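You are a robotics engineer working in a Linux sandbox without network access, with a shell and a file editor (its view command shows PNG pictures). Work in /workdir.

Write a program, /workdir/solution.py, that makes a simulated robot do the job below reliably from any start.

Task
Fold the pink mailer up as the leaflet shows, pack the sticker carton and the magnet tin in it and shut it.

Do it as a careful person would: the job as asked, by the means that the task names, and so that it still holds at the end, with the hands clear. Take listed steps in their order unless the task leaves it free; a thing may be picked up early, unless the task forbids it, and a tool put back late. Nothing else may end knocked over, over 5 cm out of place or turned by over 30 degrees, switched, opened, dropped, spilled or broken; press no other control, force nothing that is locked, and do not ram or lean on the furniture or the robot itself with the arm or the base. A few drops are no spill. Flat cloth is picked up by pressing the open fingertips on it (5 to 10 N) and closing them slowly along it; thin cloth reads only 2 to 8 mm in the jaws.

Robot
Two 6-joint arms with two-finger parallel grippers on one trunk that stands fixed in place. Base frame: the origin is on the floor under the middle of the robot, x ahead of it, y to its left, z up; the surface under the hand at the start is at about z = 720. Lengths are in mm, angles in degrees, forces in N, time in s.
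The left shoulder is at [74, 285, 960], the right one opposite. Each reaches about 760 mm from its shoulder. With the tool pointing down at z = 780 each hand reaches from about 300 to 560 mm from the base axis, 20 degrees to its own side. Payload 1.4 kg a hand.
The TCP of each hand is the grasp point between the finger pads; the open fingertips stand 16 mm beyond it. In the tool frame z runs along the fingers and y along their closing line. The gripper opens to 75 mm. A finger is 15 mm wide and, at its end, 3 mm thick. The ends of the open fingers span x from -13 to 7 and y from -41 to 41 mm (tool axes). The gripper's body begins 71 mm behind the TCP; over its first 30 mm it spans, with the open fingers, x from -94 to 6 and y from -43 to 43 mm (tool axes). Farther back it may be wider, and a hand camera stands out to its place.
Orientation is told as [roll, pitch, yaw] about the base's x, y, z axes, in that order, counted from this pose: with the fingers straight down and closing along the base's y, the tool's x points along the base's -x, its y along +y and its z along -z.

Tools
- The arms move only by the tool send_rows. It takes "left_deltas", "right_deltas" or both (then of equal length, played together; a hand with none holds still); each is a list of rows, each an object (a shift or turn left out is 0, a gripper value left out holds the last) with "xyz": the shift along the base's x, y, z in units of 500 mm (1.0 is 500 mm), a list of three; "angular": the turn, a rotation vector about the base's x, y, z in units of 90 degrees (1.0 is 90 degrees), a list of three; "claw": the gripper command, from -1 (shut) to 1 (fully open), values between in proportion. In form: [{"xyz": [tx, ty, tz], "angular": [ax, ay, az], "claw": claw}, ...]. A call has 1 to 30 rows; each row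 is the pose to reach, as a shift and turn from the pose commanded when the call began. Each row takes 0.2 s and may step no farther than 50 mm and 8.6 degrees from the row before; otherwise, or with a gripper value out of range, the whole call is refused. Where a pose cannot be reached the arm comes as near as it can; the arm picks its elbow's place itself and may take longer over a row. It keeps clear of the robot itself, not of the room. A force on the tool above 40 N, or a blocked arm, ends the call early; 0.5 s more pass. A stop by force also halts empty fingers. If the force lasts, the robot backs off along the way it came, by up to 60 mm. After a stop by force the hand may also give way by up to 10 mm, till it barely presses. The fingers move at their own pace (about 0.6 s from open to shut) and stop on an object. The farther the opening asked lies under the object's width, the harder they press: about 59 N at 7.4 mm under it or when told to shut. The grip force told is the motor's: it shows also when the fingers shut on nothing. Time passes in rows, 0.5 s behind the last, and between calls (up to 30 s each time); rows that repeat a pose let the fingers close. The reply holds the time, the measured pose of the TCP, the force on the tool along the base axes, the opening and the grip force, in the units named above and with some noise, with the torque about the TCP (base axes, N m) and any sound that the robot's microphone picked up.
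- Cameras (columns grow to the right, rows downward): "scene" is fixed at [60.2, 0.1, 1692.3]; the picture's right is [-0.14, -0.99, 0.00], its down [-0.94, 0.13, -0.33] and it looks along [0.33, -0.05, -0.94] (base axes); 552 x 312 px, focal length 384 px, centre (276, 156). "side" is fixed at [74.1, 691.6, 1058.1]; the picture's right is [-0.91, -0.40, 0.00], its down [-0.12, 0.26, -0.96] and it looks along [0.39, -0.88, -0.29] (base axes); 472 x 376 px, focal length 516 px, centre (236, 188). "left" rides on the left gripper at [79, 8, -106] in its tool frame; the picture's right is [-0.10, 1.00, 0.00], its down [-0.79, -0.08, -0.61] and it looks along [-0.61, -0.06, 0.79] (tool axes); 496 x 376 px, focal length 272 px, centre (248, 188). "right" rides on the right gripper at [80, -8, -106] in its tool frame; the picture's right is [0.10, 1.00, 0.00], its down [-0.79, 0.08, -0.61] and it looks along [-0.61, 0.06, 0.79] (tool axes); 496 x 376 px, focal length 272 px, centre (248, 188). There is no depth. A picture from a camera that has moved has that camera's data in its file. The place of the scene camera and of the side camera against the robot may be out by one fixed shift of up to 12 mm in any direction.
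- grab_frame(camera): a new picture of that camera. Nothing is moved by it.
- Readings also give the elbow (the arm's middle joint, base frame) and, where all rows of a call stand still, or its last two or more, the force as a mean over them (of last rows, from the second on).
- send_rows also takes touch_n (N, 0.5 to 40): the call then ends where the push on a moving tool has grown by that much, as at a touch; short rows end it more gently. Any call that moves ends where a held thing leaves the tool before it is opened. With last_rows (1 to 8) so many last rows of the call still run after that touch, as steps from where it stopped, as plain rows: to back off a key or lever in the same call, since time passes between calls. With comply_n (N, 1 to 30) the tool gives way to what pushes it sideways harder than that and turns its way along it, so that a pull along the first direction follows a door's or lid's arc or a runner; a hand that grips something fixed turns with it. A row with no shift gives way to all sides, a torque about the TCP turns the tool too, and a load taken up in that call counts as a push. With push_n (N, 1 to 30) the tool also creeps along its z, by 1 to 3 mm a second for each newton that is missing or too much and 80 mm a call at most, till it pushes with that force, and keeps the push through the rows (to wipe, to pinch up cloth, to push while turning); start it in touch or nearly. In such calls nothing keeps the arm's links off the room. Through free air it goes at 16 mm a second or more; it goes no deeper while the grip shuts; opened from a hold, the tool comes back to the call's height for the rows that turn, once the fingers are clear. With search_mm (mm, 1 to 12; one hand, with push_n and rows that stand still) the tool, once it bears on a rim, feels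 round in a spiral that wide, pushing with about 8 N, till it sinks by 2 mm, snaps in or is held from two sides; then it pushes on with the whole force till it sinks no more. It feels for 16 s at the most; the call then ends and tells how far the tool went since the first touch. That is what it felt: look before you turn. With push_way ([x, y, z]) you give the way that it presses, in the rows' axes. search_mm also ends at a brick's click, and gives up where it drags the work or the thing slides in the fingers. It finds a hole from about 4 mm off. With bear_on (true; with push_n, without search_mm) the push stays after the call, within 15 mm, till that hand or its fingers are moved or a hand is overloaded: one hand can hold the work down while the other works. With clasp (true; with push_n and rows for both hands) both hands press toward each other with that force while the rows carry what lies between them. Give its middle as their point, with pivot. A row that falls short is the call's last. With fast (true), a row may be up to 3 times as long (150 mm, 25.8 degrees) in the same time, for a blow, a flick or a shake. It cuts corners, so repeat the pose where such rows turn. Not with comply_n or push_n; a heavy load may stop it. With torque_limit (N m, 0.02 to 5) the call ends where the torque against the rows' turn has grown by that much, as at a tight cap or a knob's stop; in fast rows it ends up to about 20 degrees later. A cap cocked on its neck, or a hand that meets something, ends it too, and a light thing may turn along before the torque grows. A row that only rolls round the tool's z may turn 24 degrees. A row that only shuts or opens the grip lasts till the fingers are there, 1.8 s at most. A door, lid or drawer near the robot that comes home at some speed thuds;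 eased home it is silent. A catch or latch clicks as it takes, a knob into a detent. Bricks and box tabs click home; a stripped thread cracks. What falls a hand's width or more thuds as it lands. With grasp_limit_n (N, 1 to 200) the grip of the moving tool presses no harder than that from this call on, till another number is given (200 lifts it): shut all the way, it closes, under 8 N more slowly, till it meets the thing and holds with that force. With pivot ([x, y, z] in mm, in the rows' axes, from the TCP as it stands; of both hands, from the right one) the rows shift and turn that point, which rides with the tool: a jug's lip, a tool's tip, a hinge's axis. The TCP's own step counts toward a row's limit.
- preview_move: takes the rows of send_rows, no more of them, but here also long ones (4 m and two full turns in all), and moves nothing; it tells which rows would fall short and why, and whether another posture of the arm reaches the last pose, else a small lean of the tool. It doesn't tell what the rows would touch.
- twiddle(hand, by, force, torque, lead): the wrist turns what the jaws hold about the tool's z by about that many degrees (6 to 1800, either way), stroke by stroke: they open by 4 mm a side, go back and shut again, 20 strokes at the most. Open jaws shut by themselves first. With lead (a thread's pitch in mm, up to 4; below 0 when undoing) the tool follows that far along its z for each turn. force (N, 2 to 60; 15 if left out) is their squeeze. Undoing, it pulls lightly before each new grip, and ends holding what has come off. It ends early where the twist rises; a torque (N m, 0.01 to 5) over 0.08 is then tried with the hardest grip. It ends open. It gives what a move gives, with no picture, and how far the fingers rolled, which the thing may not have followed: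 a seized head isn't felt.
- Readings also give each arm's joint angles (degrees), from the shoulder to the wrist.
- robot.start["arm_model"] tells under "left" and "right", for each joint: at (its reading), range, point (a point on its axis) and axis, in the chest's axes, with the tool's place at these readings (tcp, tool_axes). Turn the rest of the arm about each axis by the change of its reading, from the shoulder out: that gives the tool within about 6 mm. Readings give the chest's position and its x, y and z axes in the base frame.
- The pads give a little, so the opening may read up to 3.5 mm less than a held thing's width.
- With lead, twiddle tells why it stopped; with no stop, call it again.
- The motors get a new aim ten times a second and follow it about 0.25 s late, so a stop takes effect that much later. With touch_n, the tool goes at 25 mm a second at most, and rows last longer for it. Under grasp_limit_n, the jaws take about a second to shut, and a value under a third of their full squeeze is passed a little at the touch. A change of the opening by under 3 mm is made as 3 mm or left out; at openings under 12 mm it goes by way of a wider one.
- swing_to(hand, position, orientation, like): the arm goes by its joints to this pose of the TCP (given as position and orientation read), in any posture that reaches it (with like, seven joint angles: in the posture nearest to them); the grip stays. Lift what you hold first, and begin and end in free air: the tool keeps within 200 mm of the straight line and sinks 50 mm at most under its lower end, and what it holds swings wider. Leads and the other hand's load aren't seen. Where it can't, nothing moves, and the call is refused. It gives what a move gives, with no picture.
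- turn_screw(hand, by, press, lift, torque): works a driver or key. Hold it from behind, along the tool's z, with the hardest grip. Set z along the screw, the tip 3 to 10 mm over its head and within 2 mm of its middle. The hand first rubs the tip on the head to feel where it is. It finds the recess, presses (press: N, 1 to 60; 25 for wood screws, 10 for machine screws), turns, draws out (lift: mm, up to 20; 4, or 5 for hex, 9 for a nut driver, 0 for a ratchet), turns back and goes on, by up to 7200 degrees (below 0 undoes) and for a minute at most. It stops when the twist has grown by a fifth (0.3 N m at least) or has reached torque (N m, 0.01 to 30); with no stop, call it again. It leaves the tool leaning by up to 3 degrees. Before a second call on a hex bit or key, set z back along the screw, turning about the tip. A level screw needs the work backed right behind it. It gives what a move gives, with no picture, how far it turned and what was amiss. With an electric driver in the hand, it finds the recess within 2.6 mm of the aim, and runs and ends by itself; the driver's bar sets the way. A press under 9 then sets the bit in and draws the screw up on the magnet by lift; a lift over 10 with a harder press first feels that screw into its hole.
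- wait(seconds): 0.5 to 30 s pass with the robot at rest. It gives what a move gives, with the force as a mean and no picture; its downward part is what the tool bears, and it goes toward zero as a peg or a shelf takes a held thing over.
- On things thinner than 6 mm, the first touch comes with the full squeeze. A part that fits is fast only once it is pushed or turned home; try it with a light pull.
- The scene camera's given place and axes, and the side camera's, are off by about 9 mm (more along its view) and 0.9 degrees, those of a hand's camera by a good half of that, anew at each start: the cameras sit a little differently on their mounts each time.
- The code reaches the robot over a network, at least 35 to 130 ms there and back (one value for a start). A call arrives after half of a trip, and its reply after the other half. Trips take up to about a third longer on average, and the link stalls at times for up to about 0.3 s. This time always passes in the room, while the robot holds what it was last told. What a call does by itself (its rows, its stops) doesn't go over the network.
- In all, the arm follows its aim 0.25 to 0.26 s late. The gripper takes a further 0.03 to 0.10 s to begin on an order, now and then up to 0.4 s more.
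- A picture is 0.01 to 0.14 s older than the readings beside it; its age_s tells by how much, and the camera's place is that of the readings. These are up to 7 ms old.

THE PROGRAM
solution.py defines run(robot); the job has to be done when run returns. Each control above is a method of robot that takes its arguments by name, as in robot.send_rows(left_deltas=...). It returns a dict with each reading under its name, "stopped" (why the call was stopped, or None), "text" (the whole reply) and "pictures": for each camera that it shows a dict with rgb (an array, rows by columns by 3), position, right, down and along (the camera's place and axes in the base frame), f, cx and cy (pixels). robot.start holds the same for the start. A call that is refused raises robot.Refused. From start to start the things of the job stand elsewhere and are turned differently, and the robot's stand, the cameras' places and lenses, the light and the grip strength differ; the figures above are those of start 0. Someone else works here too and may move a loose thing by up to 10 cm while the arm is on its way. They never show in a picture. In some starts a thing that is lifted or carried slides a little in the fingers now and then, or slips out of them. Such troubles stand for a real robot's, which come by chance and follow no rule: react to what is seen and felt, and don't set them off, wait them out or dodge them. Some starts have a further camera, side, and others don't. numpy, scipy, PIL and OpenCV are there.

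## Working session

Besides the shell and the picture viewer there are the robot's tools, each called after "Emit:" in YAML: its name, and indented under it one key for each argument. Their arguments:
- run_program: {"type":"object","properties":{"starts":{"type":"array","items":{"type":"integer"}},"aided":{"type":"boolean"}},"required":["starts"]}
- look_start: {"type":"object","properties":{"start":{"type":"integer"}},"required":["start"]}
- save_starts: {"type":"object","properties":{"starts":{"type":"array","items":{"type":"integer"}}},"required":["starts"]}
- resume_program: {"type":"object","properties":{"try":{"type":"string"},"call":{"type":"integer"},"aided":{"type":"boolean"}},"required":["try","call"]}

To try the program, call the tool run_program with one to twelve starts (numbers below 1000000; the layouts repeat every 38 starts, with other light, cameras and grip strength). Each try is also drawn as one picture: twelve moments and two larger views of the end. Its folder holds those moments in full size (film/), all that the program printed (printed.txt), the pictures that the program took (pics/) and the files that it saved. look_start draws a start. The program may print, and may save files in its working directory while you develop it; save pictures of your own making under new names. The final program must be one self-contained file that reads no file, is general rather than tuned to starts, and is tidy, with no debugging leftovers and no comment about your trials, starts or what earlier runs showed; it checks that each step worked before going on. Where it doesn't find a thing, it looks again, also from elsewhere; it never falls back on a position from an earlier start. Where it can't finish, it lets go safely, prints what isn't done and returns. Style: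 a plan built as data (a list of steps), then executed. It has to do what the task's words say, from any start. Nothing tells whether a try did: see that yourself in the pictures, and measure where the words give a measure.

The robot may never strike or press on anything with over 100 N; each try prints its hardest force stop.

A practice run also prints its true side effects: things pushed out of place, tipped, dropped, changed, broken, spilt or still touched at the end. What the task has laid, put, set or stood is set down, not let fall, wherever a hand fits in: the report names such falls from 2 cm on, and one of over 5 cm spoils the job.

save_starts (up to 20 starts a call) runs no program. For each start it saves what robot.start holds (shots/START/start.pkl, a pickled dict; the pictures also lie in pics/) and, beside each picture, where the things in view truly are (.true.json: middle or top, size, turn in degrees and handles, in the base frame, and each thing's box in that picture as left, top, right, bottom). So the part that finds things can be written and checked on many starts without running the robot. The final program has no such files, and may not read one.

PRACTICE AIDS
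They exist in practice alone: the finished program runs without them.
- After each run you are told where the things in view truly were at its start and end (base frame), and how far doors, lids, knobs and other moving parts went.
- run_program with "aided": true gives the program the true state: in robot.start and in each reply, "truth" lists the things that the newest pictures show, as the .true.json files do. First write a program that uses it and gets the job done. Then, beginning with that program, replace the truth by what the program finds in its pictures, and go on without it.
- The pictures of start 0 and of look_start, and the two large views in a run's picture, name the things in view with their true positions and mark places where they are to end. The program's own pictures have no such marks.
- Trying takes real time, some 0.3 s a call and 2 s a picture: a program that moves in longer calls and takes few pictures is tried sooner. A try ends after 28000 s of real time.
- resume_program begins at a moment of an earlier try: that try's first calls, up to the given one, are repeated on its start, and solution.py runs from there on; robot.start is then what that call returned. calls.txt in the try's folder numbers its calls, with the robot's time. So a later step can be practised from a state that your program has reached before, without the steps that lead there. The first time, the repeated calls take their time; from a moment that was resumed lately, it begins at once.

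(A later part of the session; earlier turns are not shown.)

```bash
cd /workdir; cat src/62_moving* src/64_box*
```

```text
# ---------------------------------------------------------------- moving the mailer

FACING = -90.0
LID_RANGES = {"back": range(60, 101, 10), "lid": range(-60, 31, 10)}


def stands_at(job, goal, within=(15, 5)):
    return np.all(np.array(apart(job.mailer.place, goal)) < within)


def fingertip_pose(arm, tip):
    """A pose with the fingertips at a point, leaning no more than the arm's reach asks for."""
    out = unit([tip[0] - 60, tip[1] - 300 * arm.side, 0])
    poses = {lean: tool_at(tip, ray(-UP, lean, 1, out) - (0, 0.2 * arm.side, 0), np.array([-1, 0.5 * arm.side, 0]))
             for lean in range(0, 36, 5)}
    return poses[max(poses, key=lambda lean: min(arm.margin(poses[lean]), 18) - lean / 20)]


def drag_path(arm, places):
    """The poses of a hand whose fingertips ride on the blank, as far to the hand's side as it can follow."""
    surround = np.array([(0, 0), (16, 0), (-16, 0), (0, 16), (0, -16)])
    spots = [spot + CARD / 2 * UP for spot in CARD_GRID if panel_at(spot[:2] + surround).all()]

    def merit(spot):
        way = np.array([apply(place, spot) - apply(place, (0, 15, 0)) for place in places])
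        return min(arm.side * way[:, 1].min(), 150) - 0.4 * abs(way[:, 0].mean()) + 2 * min(way[:, 0].min() + 90, 0)

    for spot in sorted(spots, key=merit, reverse=True):
        tips = [apply(place, spot) for place in places]
        first, last = fingertip_pose(arm, tips[0]), fingertip_pose(arm, tips[-1])
        poses = [between(first, last, share) for share in np.linspace(0, 1, len(places))]
        poses = [shifted(pose, tip - apply(pose, TIP)) for pose, tip in zip(poses, tips)]
        if min(map(arm.margin, poses)) > 10:
            aims = [shifted(poses[0], 45 * UP)] + [arm.pressing(pose, 4 * unit(tips[-1] - tips[0]) - 7 * UP) for pose in poses]
            if all(arm.margin(aim) > 5 and beam_gap(arm.balls(aim)) > 8 for aim in aims):
                return poses
    raise Trouble(f"the {arm.name} hand cannot reach the blank")


def drag(job, goal):
    """Presses the fingertips of both hands on the flat blank and slides it to a place, clear of the leaflet."""
    rig, places = job.rig, [between(job.mailer.place, goal, share) for share in np.linspace(0, 1, 7)]
    places[1:] = [job.station(yaw_of(place), place[1, 3], place[0, 3]) for place in places[1:]]
    paths = {name: drag_path(arm, places) for name, arm in job.arms.items()}
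    for name in HANDS:
        job.go(name, shifted(paths[name][0], 45 * UP), 0)
    rig.move({name: [shifted(path[0], 10 * UP)] for name, path in paths.items()})
    rig.settle({name: shifted(path[0], 10 * UP) for name, path in paths.items()}, 2, 1)
    rig.move({name: [job.arms[name].pressing(path[0], -7 * UP)] for name, path in paths.items()}, step=7)
    for stage in (1, 2, 3, 4, 5, 6, 6):
        rig.move({name: [arm.pressing(paths[name][stage], capped(arm.push() * (1, 1, 0), 4) - 7 * UP)]
                  for name, arm in job.arms.items()}, step=12)
    rig.move({name: [arm.pose, shifted(arm.pose, 45 * UP)] for name, arm in job.arms.items()})
    job.mailer = job.mailer.but(place=places[-1])


def slide_blank(job, goal):
    """Drags the flat blank to a place, stroke by stroke."""
    for _ in range(8):
        if stands_at(job, goal):
            return
        share = 1 / np.ceil((np.array(apart(job.mailer.place, goal)) / (150, 48)).max())
        drag(job, between(job.mailer.place, goal, share))
        job.track()
    raise Trouble("the blank does not follow the fingers")


def take_front(job, hand, goal, lean):
    """Takes the raised front wall and sets the mailer to a place with it. Tells how the hand then holds it."""
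    mailer, front = job.mailer, job.mailer.angles["front"]
    key = Key(40 * OUT - FLOOR_Y * BACK + ray(-BACK, front, 39), (lean, 87 - front, 90), 0.5)
    hand.reach(key._replace(width=36), 55)
    hand.grip(0.5)
    job.rig.move({hand.name: [shifted(hand.pose(key, between(mailer.place, goal, share)), UP)
                              for share in np.linspace(0, 1, 9)[1:]]}, step=15, swing=6)
    job.mailer = mailer.but(place=goal)
    job.rig.settle({hand.name: hand.pose(key)}, 1.5)
    return key


@contextlib.contextmanager
def held_for(job, side, goal):
    """One hand sets the mailer to a place and holds it down by its front wall for the other hand, which is given."""
    worker, holder = Hand(job, side), Hand(job, other(side))
    job.go(side, PARKED[side])
    holder.stroke([take_front(job, holder, goal, 42)._replace(force=-15 * UP)], 6)
    worker.look(LID_RANGES)
    yield worker
    job.go(side, PARKED[side])
    holder.withdraw(60, 30)


def bring(job, goal, within=(15, 5)):
    """Brings the mailer to a place: by its front wall once that stands."""
    if job.mailer.angles["front"] < 60:
        return slide_blank(job, goal)
    for _ in range(3):
        if stands_at(job, goal, within):
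            return
        name = "left" if job.mailer.place[0, 0] + goal[0, 0] > -0.7 else "right"
        hand = Hand(job, name)
        job.go(other(name), PARKED[other(name)])
        take_front(job, hand, goal, 12)
        hand.withdraw(60, 36)
        job.track()
    if not stands_at(job, goal, 2 * np.array(within)):
        raise Trouble("the mailer does not follow the hand")

# ---------------------------------------------------------------- folding the box

STRIP_CREASE, STRIP_END = (TOP_X + INNER_X) / 2 * OUT, 61.0


def lay_crosswise(job):
    """Lays the mailer with its front toward one hand and its lid toward the other, and gives those hands."""
    end = -1 if job.mailer.place[0, 0] > 0 else 1
    bring(job, job.station(90 + 90 * end, 40 * end))
    return [Hand(job, name, end) for name in HANDS[::end]]


def hold(hand, tip, way, lean, against):
    """Holds the mailer down against a hand that works on a flap lying that way."""
    hand.set_down(Key(tip + CARD * UP, across(-way, lean), 0, against * way - 28 * UP))


def start_flap(job, hand, name, crease, way, length):
    """Sees to it that a flap stands off the table far enough for the fingertips to get under it."""
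    for _ in range(4):
        if job.mailer.angles[name] > 8:
            return
        hand.rock(crease, way, length)
        job.assume({name: 12.0})
        job.track({name: range(0, 31, 6)})
    raise Trouble(f"the {name} flap stays flat")


def lay_over(hand, crease, way, radius, lean):
    """Pushes a wall over till it lies nearly flat on the floor, so that it springs back to upright."""
    hand.sweep(crease, way, 166, ramp((0, 50), (60, radius)), lean, most=24)
    hand.stroke([Key(crease + ray(way, angle, 45), across(way, lean(angle))) for angle in range(160, 50, -20)], 9)


def raise_front(job):
    worker, holder = lay_crosswise(job)
    crease, way = np.array([25, -FLOOR_Y, 0]), -BACK
    start_flap(job, worker, "front", crease, way, WALL)
    hold(holder, np.array([25, 28, 0]), way, 30, 3)
    worker.slip_under(crease, way, WALL, 50)
    lay_over(worker, crease, way, 45, ramp((20, 50), (80, 38)))
    job.assume({"front": 90.0, "left front ear": -42.0, "right front ear": -42.0})
    worker.withdraw()
    holder.withdraw()


def raise_back(job):
    holder, worker = lay_crosswise(job)
    crease, way, attitude = np.array([25, FLOOR_Y, 0]), BACK, across(BACK, 45)
    if job.mailer.angles["back"] < 8:
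        start_flap(job, worker, "tuck", np.array([25, TUCK_Y, 0]), way, TUCK_END - TUCK_Y)
    hold(holder, np.array([25, -16, 0]), way, 15, 6)
    worker.slip_under(crease, way, TUCK_END - FLOOR_Y - 3, 45)
    if job.mailer.angles["back"] < 40:
        worker.sweep(crease, way, 95, ramp((0, 200), (30, 190), (60, 165)), ramp((0, 45)))
        worker.stroke([Key(crease + ray(way, angle, radius), attitude) for angle, radius in ((60, 165), (25, 165), (10, 110))], 20)
    worker.stroke([Key(crease + ray(way, 15, 50), attitude)], 15)
    lay_over(worker, crease, way, 50, ramp((0, 45)))
    worker.stroke([Key(crease + out * way + 25 * UP, attitude) for out in (110, 200)], 20)
    job.assume({"back": 86.0, "lid": -36.0, "left back ear": -40.0, "right back ear": -40.0})
    holder.withdraw(90)


def fold_ear(job, hand, wall):
    """Pushes an ear round, low down so that its wall is not tilted, till it lies nearly against the wall."""
    name, away = f"{hand.name} {wall} ear", BACK if wall == "back" else -BACK
    hinge = EAR_X * OUT + FLOOR_Y * away + ray(away, job.mailer.angles[wall], 14)

    def key(angle, force=0.0, off=7.0, radius=38.0):
        attitudes = ((50, 0, 0), (50, 30, -25), (32, 40, 25)) if wall == "back" else ((45, 15, 20), (45, 10, -20), (45, 10, -20))
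        attitude = [np.interp(angle, (0, 90, 160), column) for column in zip(*attitudes)]
        push = ray(OUT, angle + 90, 1, -away)
        return Key(hinge + ray(OUT, angle, radius, -away) - off * push, attitude, 0, force * push)

    angle = job.mailer.angles[name]
    if angle > 35:
        hand.reach(key(angle, off=18, radius=32))
    else:
        outside = key(0, off=(EAR_END - EAR_X) * np.sin(np.radians(max(0, -angle))) + 20, radius=27)
        hand.reach(outside if wall == "back" else outside._replace(attitude=(38, 10, 80)))
        hand.stroke([key(0, 0.5, 15, 30), key(16, 0.6)])
        hand.follow([key(angle) for angle in (32, 48, 64)], 3)
        angle = 64
    hand.stroke([key(angle, 0.5 + angle / 100) for angle in np.linspace(angle, 166 if wall == "back" else 160, 8)[1:]])
    hand.stroke([key(angle, radius=29) for angle in (140, 120, 100, 80, 60)] + [key(55, off=35, radius=29)], 15)
    job.assume({name: 85.0})


def ear_ranges(side):
    return [{f"{side} {wall} ear": range(-60, 151, 15)} for wall in ("front", "back")]


def ears_out(job, side):
    return [wall for wall in ("back", "front") if job.mailer.angles[f"{side} {wall} ear"] < 80]


def fold_ears(job, side):
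    """Folds a side's ears in. The other hand holds the floor down and keeps the front wall from tilting inward."""
    bring(job, job.station(FACING, room=(218, -200 * END[side], 55)), (9, 5))
    worker, holder = Hand(job, side), Hand(job, other(side))
    key = Key(np.array([42, -27, CARD]), (0, 10, 0), 30, -22 * UP)
    holder.set_down(key)
    holder.stroke([key._replace(attitude=(0, 22, 0))], swing=6)
    for wall in ears_out(job, side):
        fold_ear(job, worker, wall)
    worker.withdraw(50)
    holder.stroke([key], swing=6)
    holder.withdraw()


def hold_ear(job, holder):
    """Takes a back ear, stands the back wall upright with it and presses the mailer down."""
    angle, crease = job.mailer.angles[f"{holder.name} back ear"], FLOOR_Y * BACK + CARD / 2 * UP

    def key(wall, width, force=NO_FORCE, lean=0.0):
        tip = turn(OUT, wall - 90) @ (EAR_X * OUT + ray(OUT, angle, 34, -BACK) + CARD / 2 * UP)
        return Key(crease + tip, (lean, max(wall - 70, 0), 90 - angle), width, force)

    wall = min(job.mailer.angles["back"], 86)
    holder.reach(key(wall, 26), 70)
    holder.stroke([key(wall, 0.5)], hold=3)
    holder.stroke([key(90, 0.5, -3 * UP), key(90, 0.5, -22 * UP, -3)], 6, swing=4)
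    job.assume({"back": 90.0})


def cup(outer, roll, radius, slack=0.0, width=None, lean=None, force=NO_FORCE):
    """The key with one fingertip on the side's inner wall and the other behind its outer wall, or at a width and lean."""
    inner = FLOOR_X * OUT + ray(OUT, outer, WALL) + ray(OUT, outer + np.clip(roll - 20, 0, 90), INNER_X - TOP_X)
    inner += ray(OUT, outer + roll, radius) + ray(OUT, outer + roll - 90, CARD / 2) + CARD / 2 * UP
    if width is None:
        span = (FLOOR_X + CARD / 2) * OUT + ray(OUT, outer, min(27, inner[2] - 2)) - inner
        width, lean = np.linalg.norm(span) + slack, np.degrees(np.arctan2(-span[2], span[0]))
    return Key(inner + ray(OUT, -lean, width / 2), (lean, 12, 0), width, force)


def peel(hand, crease, way, length):
    """Creases a flat flap by the friction of the shut fingertips on its edge, so that it stays raised a little."""
    attitude = across(way, 4)
    hand.set_down(Key(crease + (length + 11) * way, attitude, 0, -5 * UP))
    edge = crease + (length + 2.5) * way
    hand.stroke([Key(edge, attitude, 0, force) for force in (-3 * way - 5 * UP, -8 * way - 5 * UP, -8 * way)], 7)
    for angles in ((5, 10, 18), (28, 38), (45, 52)):
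        hand.stroke([Key(crease + ray(way, angle, length + 2.5), attitude, 0, ray(way, angle, -9) + ray(way, angle + 90, 1.5))
                     for angle in angles], 7)
    hand.stroke([Key(crease + ray(way, angle, length + out), attitude) for angle, out in ((50, 6), (36, 22))], 12)


def roll_of(job, side):
    return job.mailer.angles[f"{side} top"] + job.mailer.angles[f"{side} inner"]


def side_ranges(side):
    return {f"{side} outer": range(0, 91, 15), f"{side} top, {side} inner": (0, 10, 20, 30, 45, 60, 90)}


def stands(job, side):
    """Whether a side's outer wall stays upright, as it does only once the inner wall holds it."""
    return job.mailer.angles[f"{side} outer"] > 78


def crease_side(job, hand):
    """Sees to it that a side's outer wall is creased, by lifting the strip along an arc on which the fingertips need not slide."""
    for _ in range(5):
        outer, roll = job.mailer.angles[f"{hand.name} outer"], roll_of(job, hand.name)
        if outer > 18:
            return
        if 2 * outer + roll < 5:
            peel(hand, STRIP_CREASE, OUT, STRIP_END)
            job.assume({f"{hand.name} top": 7.0, f"{hand.name} inner": 7.0})
            hand.look({f"{hand.name} top, {hand.name} inner": (0, 4, 8, 16)})
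            continue
        roll = max(30, roll + 10)
        hand.slip_under(STRIP_CREASE, OUT, STRIP_END, 50)
        hand.stroke([cup(angle, roll, 36, 0, 0, 50, -OUT) for angle in (8, 25)])
        hand.follow([cup(angle, roll, 36, 0, 0, 50) for angle in (45, 66)])
        hand.stroke([cup(angle, 30, 44, 0, 0, 50) for angle in (45, 25, 5)], 15)
        job.assume({f"{hand.name} outer": 30.0})
        hand.withdraw(45)
        hand.look(side_ranges(hand.name))
    raise Trouble(f"the {hand.name} side stays flat")


def raise_side(job, hand):
    """Raises a side's creased outer wall with its inner wall between the open fingers."""
    def behind(outer, clear=0.0, force=0.0):
        tip = FLOOR_X * OUT + ray(OUT, outer, np.interp(outer, (45, 87), (40, 27))) + ray(OUT, outer - 90, CARD / 2 + clear)
        return Key(tip + CARD / 2 * UP - ray(OUT, -55, FULL_WIDTH / 2), (55, 12, 0), FULL_WIDTH, ray(OUT, outer + 90, force))

    outer = job.mailer.angles[f"{hand.name} outer"]
    if roll_of(job, hand.name) > 65:
        hand.reach(behind(outer, 5), 60)
        return hand.follow([behind(angle, 0, 0.5) for angle in np.linspace(outer, 87, 5)[1:]])
    hand.reach(cup(0, 20, 44, 0, 0, 50), 45)
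    hand.stroke([cup(8, 30, 34, 0, 0, 50), cup(25, 30, 32, 0, 0, 50, -OUT)])
    hand.follow([cup(50, 35, 29, 0, 0, 52), cup(68, 40, 26, 0, 30, 55), cup(80, 45, 26, 0, 55, 55), cup(86, 60, 29, 0, 68, 55),
                 cup(87, 75, 33, 6)])


def astride(width, height, down=0.0, opening=None, pitch=12.0):
    """The key with the upright fingers on both faces of a side wall."""
    return Key(np.array([FLOOR_X + CARD / 2 - width / 2, 0, height]), (0, pitch, 0), width if opening is None else opening,
               -down * UP)


def roll_inner_wall(hand):
    """Rolls the inner wall down over the ears."""
    hand.follow([cup(*values) for values in ((87, 90, 37, 4), (87, 105, 41), (88, 120, 44), (89, 135, 47), (90, 150, 48))])
    hand.stroke([astride(32, 15, 3)])
    hand.stroke([astride(14, 15, 0, 32)])


def seat_tabs(job, hand):
    """Squeezes the inner wall against the outer one and works it down in a light grip till its tabs click."""
    clicks = job.rig.clicks
    hand.grip(4)
    if not 2.5 * CARD < hand.arm.width < 5 * CARD:
        raise Trouble(f"the {hand.name} side's two walls are not between the fingers")
    for squeeze in (14, 20, 17):
        hand.stroke([astride(10, 17, 0, 14)], hold=2)
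        hand.grip(0, grasp_limit_n=squeeze)
        for down, pitches in ((12, (12,)), (21, (12,)), (27, (12, 21, 3, 12)), (27, (21, 3, 21, 3, 12))):
            if job.rig.clicks == clicks and hand.tip[2] > 6:
                hand.stroke([astride(9.5, 12, down, 0, pitch) for pitch in pitches], swing=6)
        if job.rig.clicks > clicks:
            return


def fold_side(job, side):
    """Raises a side's outer wall, rolls its inner wall over the ears and presses the tabs into their slots."""
    if ears_out(job, side) and not stands(job, side):
        return fold_ears(job, side)
    bring(job, job.station(FACING), (15, 8))
    worker, holder = Hand(job, side), Hand(job, other(side))
    if holder.name in job.locked:
        holder.set_down(Key(np.array([30, -12, CARD]), (12, 18, 0), 0, -2 * OUT - 27 * UP))
    else:
        hold_ear(job, holder)
    worker.look()
    if stands(job, side):
        worker.reach(astride(14, 15, 0, 32), 70)
    else:
        job.rig.clicks = 0
        crease_side(job, worker)
        raise_side(job, worker)
        roll_inner_wall(worker)
    holder.ease(8)
    seat_tabs(job, worker)
    folded = {f"{side} {part}": 90.0 for part in SIDE_PARTS}
    job.assume(folded)
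    worker.withdraw(68, 20)
    job.go(side, PARKED[side])
    holder.withdraw(80, None if holder.name in job.locked else 24)
    job.track(side_ranges(side))
    for along in (0, -30, 30):
        if stands(job, side) and side not in job.locked:
            job.assume(folded)
            worker.set_down(Key(np.array([86.5, along, 63]), (0, 12, 90), 0, -22 * UP))
            worker.withdraw(45)
            if job.rig.clicks >= 2:
                job.locked.add(side)
```

```bash
cd /workdir; cat src/50_job* src/60_hand* src/80_plan*
```

```text
# ---------------------------------------------------------------- keeping track and keeping clear

BEAM_X, BEAM_TOP = 160.0, 875.0
WORK_X, HANDS_ROOM = 408.0, (180, 0, 0)
CARD_GRID = np.array([(x, y, CARD / 2) for x in np.arange(-216, 217, 12.0) for y in np.arange(-114, 280, 12.0)])
CARD_PANEL = np.concatenate([panel_at(CARD_GRID[:, :2]).astype(int) - 1, RIM_PANEL[::3]])
CARD_GRID = np.vstack([CARD_GRID, RIM_POINT[::3] + CARD / 2 * UP])[CARD_PANEL >= 0]
CARD_PANEL = CARD_PANEL[CARD_PANEL >= 0]


def card_points(mailer):
    return placed(np.array(list(mailer.frames().values())), CARD_PANEL, CARD_GRID)


def balls_at(points, radius):
    return np.pad(points, ((0, 0), (0, 1)), constant_values=radius)


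LEAFLET_GRID = np.array([turn((0, 1, 0), -LEAFLET_LEAN) @ (height, y, -15)
                         for height in range(0, 301, 25) for y in np.linspace(-0.5, 0.5, 18) * LEAFLET_WIDTH])
THING_GRID = np.array([(x, y, THING_HEIGHT / 2) for x in (-28, 0, 28) for y in (-18, 0, 18)])


def gap(balls, others):
    return (cdist(balls[:, :3], others[:, :3]) - balls[:, 3:] - others[:, 3]).min()


def beam_gap(balls):
    hand = balls[:len(HAND_BALLS) + 2 * len(FINGER_BALLS)]
    return (np.hypot(np.maximum(hand[:, 0] - BEAM_X, 0), np.maximum(hand[:, 2] - BEAM_TOP, 0)) - hand[:, 3]).min()


def other(hand):
    return HANDS[1 - HANDS.index(hand)]


class Job:
    """The robot and what it knows of the things on the table."""

    def __init__(self, robot):
        self.rig = Rig(robot)
        self.arms = self.rig.arms
        self.mailer = self.leaflet = self.carried = None
        self.things, self.packed, self.locked = {}, set(), set()

    def obstacles(self):
        balls = [np.zeros((1, 4))] + [balls_at(apply(place, THING_GRID), 10) for place in self.things.values()]
        if self.mailer is not None:
            balls.append(balls_at(card_points(self.mailer), 3))
        if self.leaflet is not None:
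            balls.append(balls_at(apply(self.leaflet, LEAFLET_GRID), 17))
        return np.vstack(balls)

    def station(self, yaw, y=0.0, x=WORK_X, room=HANDS_ROOM):
        """Where the mailer is worked on at some turn: as far out as the arms like it and the leaflet allows."""
        place = on_table(x, y, yaw)
        outline = card_points(self.mailer.but(place=place))
        points = apply(inverse(self.leaflet), np.vstack([outline, place[:3, 3] + room]))
        points = points[np.abs(points[:, 1]) < LEAFLET_WIDTH / 2 + 40]
        excess = (points[:, 0] - points[:, 2] / np.tan(np.radians(LEAFLET_LEAN))).max(initial=-np.inf) + 14
        return shifted(place, (-max(0.0, excess) / self.leaflet[0, 0], 0, 0))

    def room(self, hand, pose, width, obstacles):
        balls = self.arms[hand].balls(pose, width)
        return min(gap(balls, obstacles), beam_gap(balls) + 10, (balls[:, 2] - balls[:, 3]).min() - TABLE_Z)

    def route(self, hand, goal, width):
        """The shortest of some ways by the joints to a pose that keeps clear of everything."""
        arm = self.arms[hand]
        obstacles = np.vstack([self.obstacles(), self.arms[other(hand)].balls()])
        start, width = arm.aim, max(width, arm.opening)
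        needed = min(20, self.room(hand, start, width, obstacles) - 2, self.room(hand, goal, width, obstacles) - 2)

        def ways_out(pose):
            shifts = [(0, 0, 70), (0, 0, 150), (-30, 0, 220), -80 * pose[:3, 2], (0, 110 * arm.side, 60), (-60, 60 * arm.side, 60)]
            return [[]] + [[via] for via in (shifted(pose, shift) for shift in shifts) if arm.margin(via) > 0]

        def length(poses):
            return sum(np.linalg.norm(b[:3, 3] - a[:3, 3]) + 20 for a, b in zip([start] + poses, poses))

        routes = [first + middle + last + [goal] for first in ways_out(start) for last in ways_out(goal)
                  for middle in ([], [shifted(PARKED[hand], (0, 0, 60))])]
        best = (-np.inf, None)
        for poses in sorted(routes, key=length):
            joints = [arm.joints_for(pose) for pose in [start] + poses]
            least = np.inf
            for q in (a + share * (b - a) for a, b in zip(joints, joints[1:]) for share in np.arange(1, 13) / 12):
                least = min(least, self.room(hand, arm.at_joints(q), width, obstacles))
                if least < best[0]:
                    break
            if least >= needed:
                return poses
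            if least > best[0]:
                best = (least, poses)
        return best[1]

    def go(self, hand, pose, width=None):
        """Takes a hand through free air to a pose."""
        arm = self.arms[hand]
        width = arm.opening if width is None else width
        if arm.margin(pose) < -3:
            raise Trouble(f"the {hand} hand cannot reach")
        for _ in range(2):
            if np.any(np.array(apart(arm.aim, pose)) > 0.5) or width != arm.opening:
                if self.rig.travel(hand, self.route(hand, pose, width), width):
                    break
            if apart(arm.pose, pose)[0] < 15:
                return
            self.rig.aim_anew(arm, self.rig.reply)
        raise Trouble(f"the {hand} hand met something on its way")

    def watch(self, hand, target=None):
        """Takes a hand to where its camera looks at the mailer from its own side."""
        arm = self.arms[hand]
        target = apply(self.mailer.place, (0, 15, 40)) if target is None else target
        obstacles = np.vstack([self.obstacles(), self.arms[other(hand)].balls()])
        for distance in range(340, 560, 25):
            for ahead in (0.15, 0.4, -0.1, 0.7):
                pose = tool_at(target, (ahead, -0.75 * arm.side, -1), np.array([-1.0, 0.3 * arm.side, 0]))
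                eye = target - distance * pose[:3, :3] @ unit([-0.35, 0, 0.94])
                pose = shifted(pose, eye - apply(pose, arm.mount[:3, 3]))
                if arm.margin(pose) > 5 and self.room(hand, pose, FULL_WIDTH, obstacles) > 45:
                    return self.go(hand, pose)
        return self.go(hand, PARKED[hand])

    def track(self, *ranges, hands=HANDS):
        """Looks at the mailer, and takes over its place and its angles, which may have changed within some ranges."""
        for hand in hands:
            self.watch(hand)
        pictures = [self.rig.look(name) for name in ("scene", *hands)]
        fit = make_out(pictures, self.mailer, ranges, {f"{side} {part}" for side in self.locked for part in SIDE_PARTS})
        if fit.share() < 0.36:
            raise Trouble("the mailer is not to be made out")
        self.mailer = fit.mailer
        return fit

    def assume(self, angles):
        self.mailer = self.mailer.but(angles)

# ---------------------------------------------------------------- strokes
# Strokes are told in the mailer's frame, mirrored so that x points to one chosen end of it. An attitude is how far
# the wrist leans toward that end and toward the front, and how far the camera is turned from the front to that end.

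NO_FORCE, FULL_GRIP = np.zeros(3), 200
Key = namedtuple("Key", "tip attitude width force", defaults=(0.0, NO_FORCE))
END = {"left": -1, "right": 1}
OUT, BACK = np.array([1.0, 0.0, 0.0]), np.array([0.0, 1.0, 0.0])


def ray(way, angle, length=1.0, toward=UP):
    """A way turned toward another, square to it, by an angle."""
    return length * (np.cos(np.radians(angle)) * way + np.sin(np.radians(angle)) * toward)


def ramp(*points):
    return lambda angle: np.interp(angle, *zip(*points))


def ways_of(lean, pitch, roll):
    """The ways in which the fingers and the camera point."""
    return np.array([-np.tan(np.radians(lean)), np.tan(np.radians(pitch)), -1]), ray(-BACK, roll, 1, OUT)


def across(way, lean):
    """The attitude in which the fingers close along a way and the wrist leans that way."""
    return lean * way[0], -lean * way[1], 90 * abs(way[1])


class Hand:
    """One hand at work on the mailer as it lies now."""

    def __init__(self, job, name, end=None):
        self.job, self.rig, self.name, self.arm = job, job.rig, name, job.arms[name]
        self.mirror = np.array([end or END[name], 1, 1])

    def pose(self, key, place=None):
        ways = key.attitude if len(key.attitude) == 2 else ways_of(*key.attitude)
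        return (self.job.mailer.place if place is None else place) @ tool_at(*(self.mirror * np.array([key.tip, *ways])))

    @property
    def tip(self):
        return self.mirror * apply(inverse(self.job.mailer.place), self.arm.tip)

    @property
    def push(self):
        return self.mirror * (self.arm.push() @ self.job.mailer.place[:3, :3])

    def look(self, *ranges):
        return self.job.track(*ranges, hands=(self.name,))

    def stroke(self, keys, step=10.0, **options):
        axes = self.job.mailer.place[:3, :3] * self.mirror
        path = [(self.arm.pressing(self.pose(key), axes @ key.force), key.width) for key in keys]
        if self.rig.move({self.name: path}, step=step, **options):
            raise Trouble(f"the {self.name} hand was stopped")

    def follow(self, keys, most=6.0):
        """Goes through some poses one by one, each time with the force that the last one took."""
        for key in keys:
            self.stroke([key._replace(force=key.force + capped(self.push, most))])

    def reach(self, key, back=45.0):
        """Comes to a pose in free air along the fingers."""
        pose = self.pose(key)
        starts = [shifted(pose, -share * back * pose[:3, 2]) for share in (1, 0.8, 0.6)]
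        self.job.go(self.name, max(starts, key=lambda start: min(self.arm.margin(start), 3)), key.width)
        self.stroke([key], 15)
        self.rig.settle({self.name: pose}, 1.5)

    def set_down(self, key):
        """Sets the fingertips down and keeps them pressed there."""
        free = key._replace(force=NO_FORCE)
        self.reach(free._replace(tip=key.tip + 10 * UP), 40)
        self.stroke([free._replace(tip=key.tip - 3 * UP), key], 6)

    def ease(self, force):
        """Keeps the fingertips where they are, pressing down with less force."""
        self.rig.move({self.name: [self.arm.pressing(self.arm.pose, -force * UP)]}, step=8)

    def withdraw(self, back=70.0, width=None):
        """Stops pressing and draws the fingers straight back."""
        pose = self.arm.pose
        if width is not None:
            self.rig.move({self.name: [pose]}, step=15)
            self.grip(width, grasp_limit_n=FULL_GRIP)
        self.rig.move({self.name: [pose, shifted(pose, -back * pose[:3, 2])]}, step=15)

    def grip(self, width, **options):
        self.rig.move({self.name: [(self.arm.aim, width)]}, hold=2, **options)

    def sweep(self, crease, way, end, radius, lean, most=22.0):
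        """Pushes a flap round its crease with the fingertips, leading them by the force it takes. Tells how far it got."""
        angle = -90.0
        for _ in range(30):
            offset = self.tip - crease
            angle, last = (np.degrees(np.arctan2(offset @ UP, offset @ way)) + 60) % 360 - 60, angle
            force = max(0.0, self.push @ ray(way, angle + 90))
            if angle > end - 2 or force > most:
                break
            lead, more = (14, 0.5) if angle > last + 7 else (7, 2.5)
            self.stroke([Key(crease + ray(way, a, radius(a)), across(way, lean(a)), 0, ray(way, a + 82, force + more))
                         for a in np.linspace(angle, min(angle + lead, end + 2), 3)[1:]], 8)
        return angle

    def rock(self, crease, way, length):
        """Raises a flat flap a little: one finger stands beside its crease, the other takes its edge, and the hand rocks."""
        def key(angle, span, width=0.0, force=27.0):
            inner = crease + (length - min(span, 71)) * way
            return Key(inner + ray(way, angle, span / 2), across(way, -angle), width, -force * UP)

        self.set_down(key(-3, FULL_WIDTH, FULL_WIDTH))
        self.stroke([key(-3, 69)], hold=4, grasp_limit_n=16)
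        for angle in (8, 16, 24, 31):
            self.stroke([key(angle, 67)], 6, swing=4)
        self.stroke([key(31, 68, FULL_WIDTH, 8)], hold=2, grasp_limit_n=FULL_GRIP)
        self.stroke([Key(key(31, 68).tip + 8 * way + rise * UP, across(way, lean), FULL_WIDTH)
                     for rise, lean in ((25, -25), (55, -5))], 30)

    def slip_under(self, crease, way, length, lean):
        """Slides the shut fingers along the table under the edge of a flap that is raised a little."""
        self.reach(Key(crease + (length + 16) * way + 10 * UP, across(way, lean)), 35)
        self.stroke([Key(crease + (length + out) * way + CARD / 2 * UP, across(way, lean)) for out in (11, -14)], 7)

# ---------------------------------------------------------------- the plan

def survey(job):
    """Finds the blank, learns the arms and the cameras from it, and finds the leaflet."""
    for hand in HANDS:
        job.go(hand, PARKED[hand], FULL_WIDTH)
    job.mailer = calibrate(job.rig, find_blank(job.rig.look("scene")))
    job.leaflet = find_leaflet(job.rig.look("scene"), job.mailer)


def let_go(job):
    """Sets down what is carried, opens the hands and takes them clear."""
    if job.carried:
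        hand, pose = job.carried
        if job.arms[hand].width > 30:
            job.rig.move({hand: [shifted(pose, (job.arms[hand].pose[2, 3] - pose[2, 3]) * UP), pose]}, step=12)
        job.carried = None
    for name, arm in job.arms.items():
        job.rig.move({name: [arm.pose]}, step=15)
        job.rig.move({name: [(arm.aim, min(FULL_WIDTH, arm.width + 16))]}, hold=2, grasp_limit_n=FULL_GRIP)
    for name, arm in job.arms.items():
        if arm.tip[2] < TABLE_Z + 190:
            with contextlib.suppress(Trouble):
                job.rig.move({name: [shifted(arm.aim, -70 * arm.aim[:3, 2])]}, step=15)
    for name in HANDS:
        with contextlib.suppress(Trouble):
            job.go(name, PARKED[name])


def folded(name, least):
    return lambda job: job.mailer.angles[name] >= least


# A step: its name, what does it, the ranges in which to look for the angles that it changes, and what shows that it is done.
Step = namedtuple("Step", "name act ranges done tries", defaults=(5,))

PLAN = [
    Step("find the blank and the leaflet", survey, None, lambda job: job.leaflet is not None),
    *[Step(f"put the {name} out of the way", partial(put_aside, name=name), None, partial(is_aside, name=name))
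      for name in THING_SIDE],
    Step("raise the front wall", raise_front,
         [{"front": range(0, 131, 10)}] + [{f"{side} front ear": range(-75, 1, 15)} for side in HANDS], folded("front", 80)),
    Step("raise the back wall", raise_back,
         [{"back": range(0, 111, 10), "lid": range(-60, 16, 15)}] + [{f"{side} back ear": range(-75, 1, 15)} for side in HANDS],
         folded("back", 78)),
    *[Step(f"fold the {side} ears in", partial(fold_ears, side=side), [LID_RANGES] + ear_ranges(side),
           lambda job, side=side: not ears_out(job, side)) for side in HANDS[::-1]],
    *[Step(f"fold and lock the {side} side", partial(fold_side, side=side), [LID_RANGES, side_ranges(side)] + ear_ranges(side),
           lambda job, side=side: side in job.locked, 6) for side in HANDS[::-1]],
    Step("fold the left wing", partial(fold_wing, side="left"), [LID_RANGES, {"left wing": range(0, 121, 10)}],
         folded("left wing", 84)),
    Step("fold the tuck flap", fold_tuck, [LID_RANGES, {"tuck": range(0, 121, 10)}], folded("tuck", 52)),
    Step("fold the right wing", partial(fold_wing, side="right"), [LID_RANGES, {"right wing": range(0, 121, 10)}],
         folded("right wing", 84)),
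    *[Step(f"pack the {name}", partial(pack, name=name), None, lambda job, name=name: name in job.packed) for name in THING_SIDE],
    Step("shut the lid", shut_lid, [{"lid": range(-40, 96, 9), "tuck": (65, 90)}], lambda job: gape_of(job) < 13),
]


def attempt(job, step, action):
    """Tells whether an action went through. Where it did not, the hands let go."""
    try:
        action(job)
    except (Trouble, job.rig.robot.Refused) as trouble:
        print(f"Trying to {step.name}: {trouble}")
        let_go(job)
        return False
    return True


def carry_out(job, step):
    """Does a step and looks at what came of it, till it is done or its tries are used up."""
    seen = True
    for _ in range(step.tries):
        if seen and step.done(job):
            break
        if seen:
            attempt(job, step, step.act)
        seen = step.ranges is None or attempt(job, step, lambda job: job.track(*step.ranges))
    return seen and step.done(job)


def run(robot):
    job = Job(robot)
    for number, step in enumerate(PLAN):
        if not carry_out(job, step):
            print("Not done:", "; ".join(step.name for step in PLAN[number:]))
            break
    else:
        print("The mailer is folded, packed and shut.")
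    let_go(job)
```

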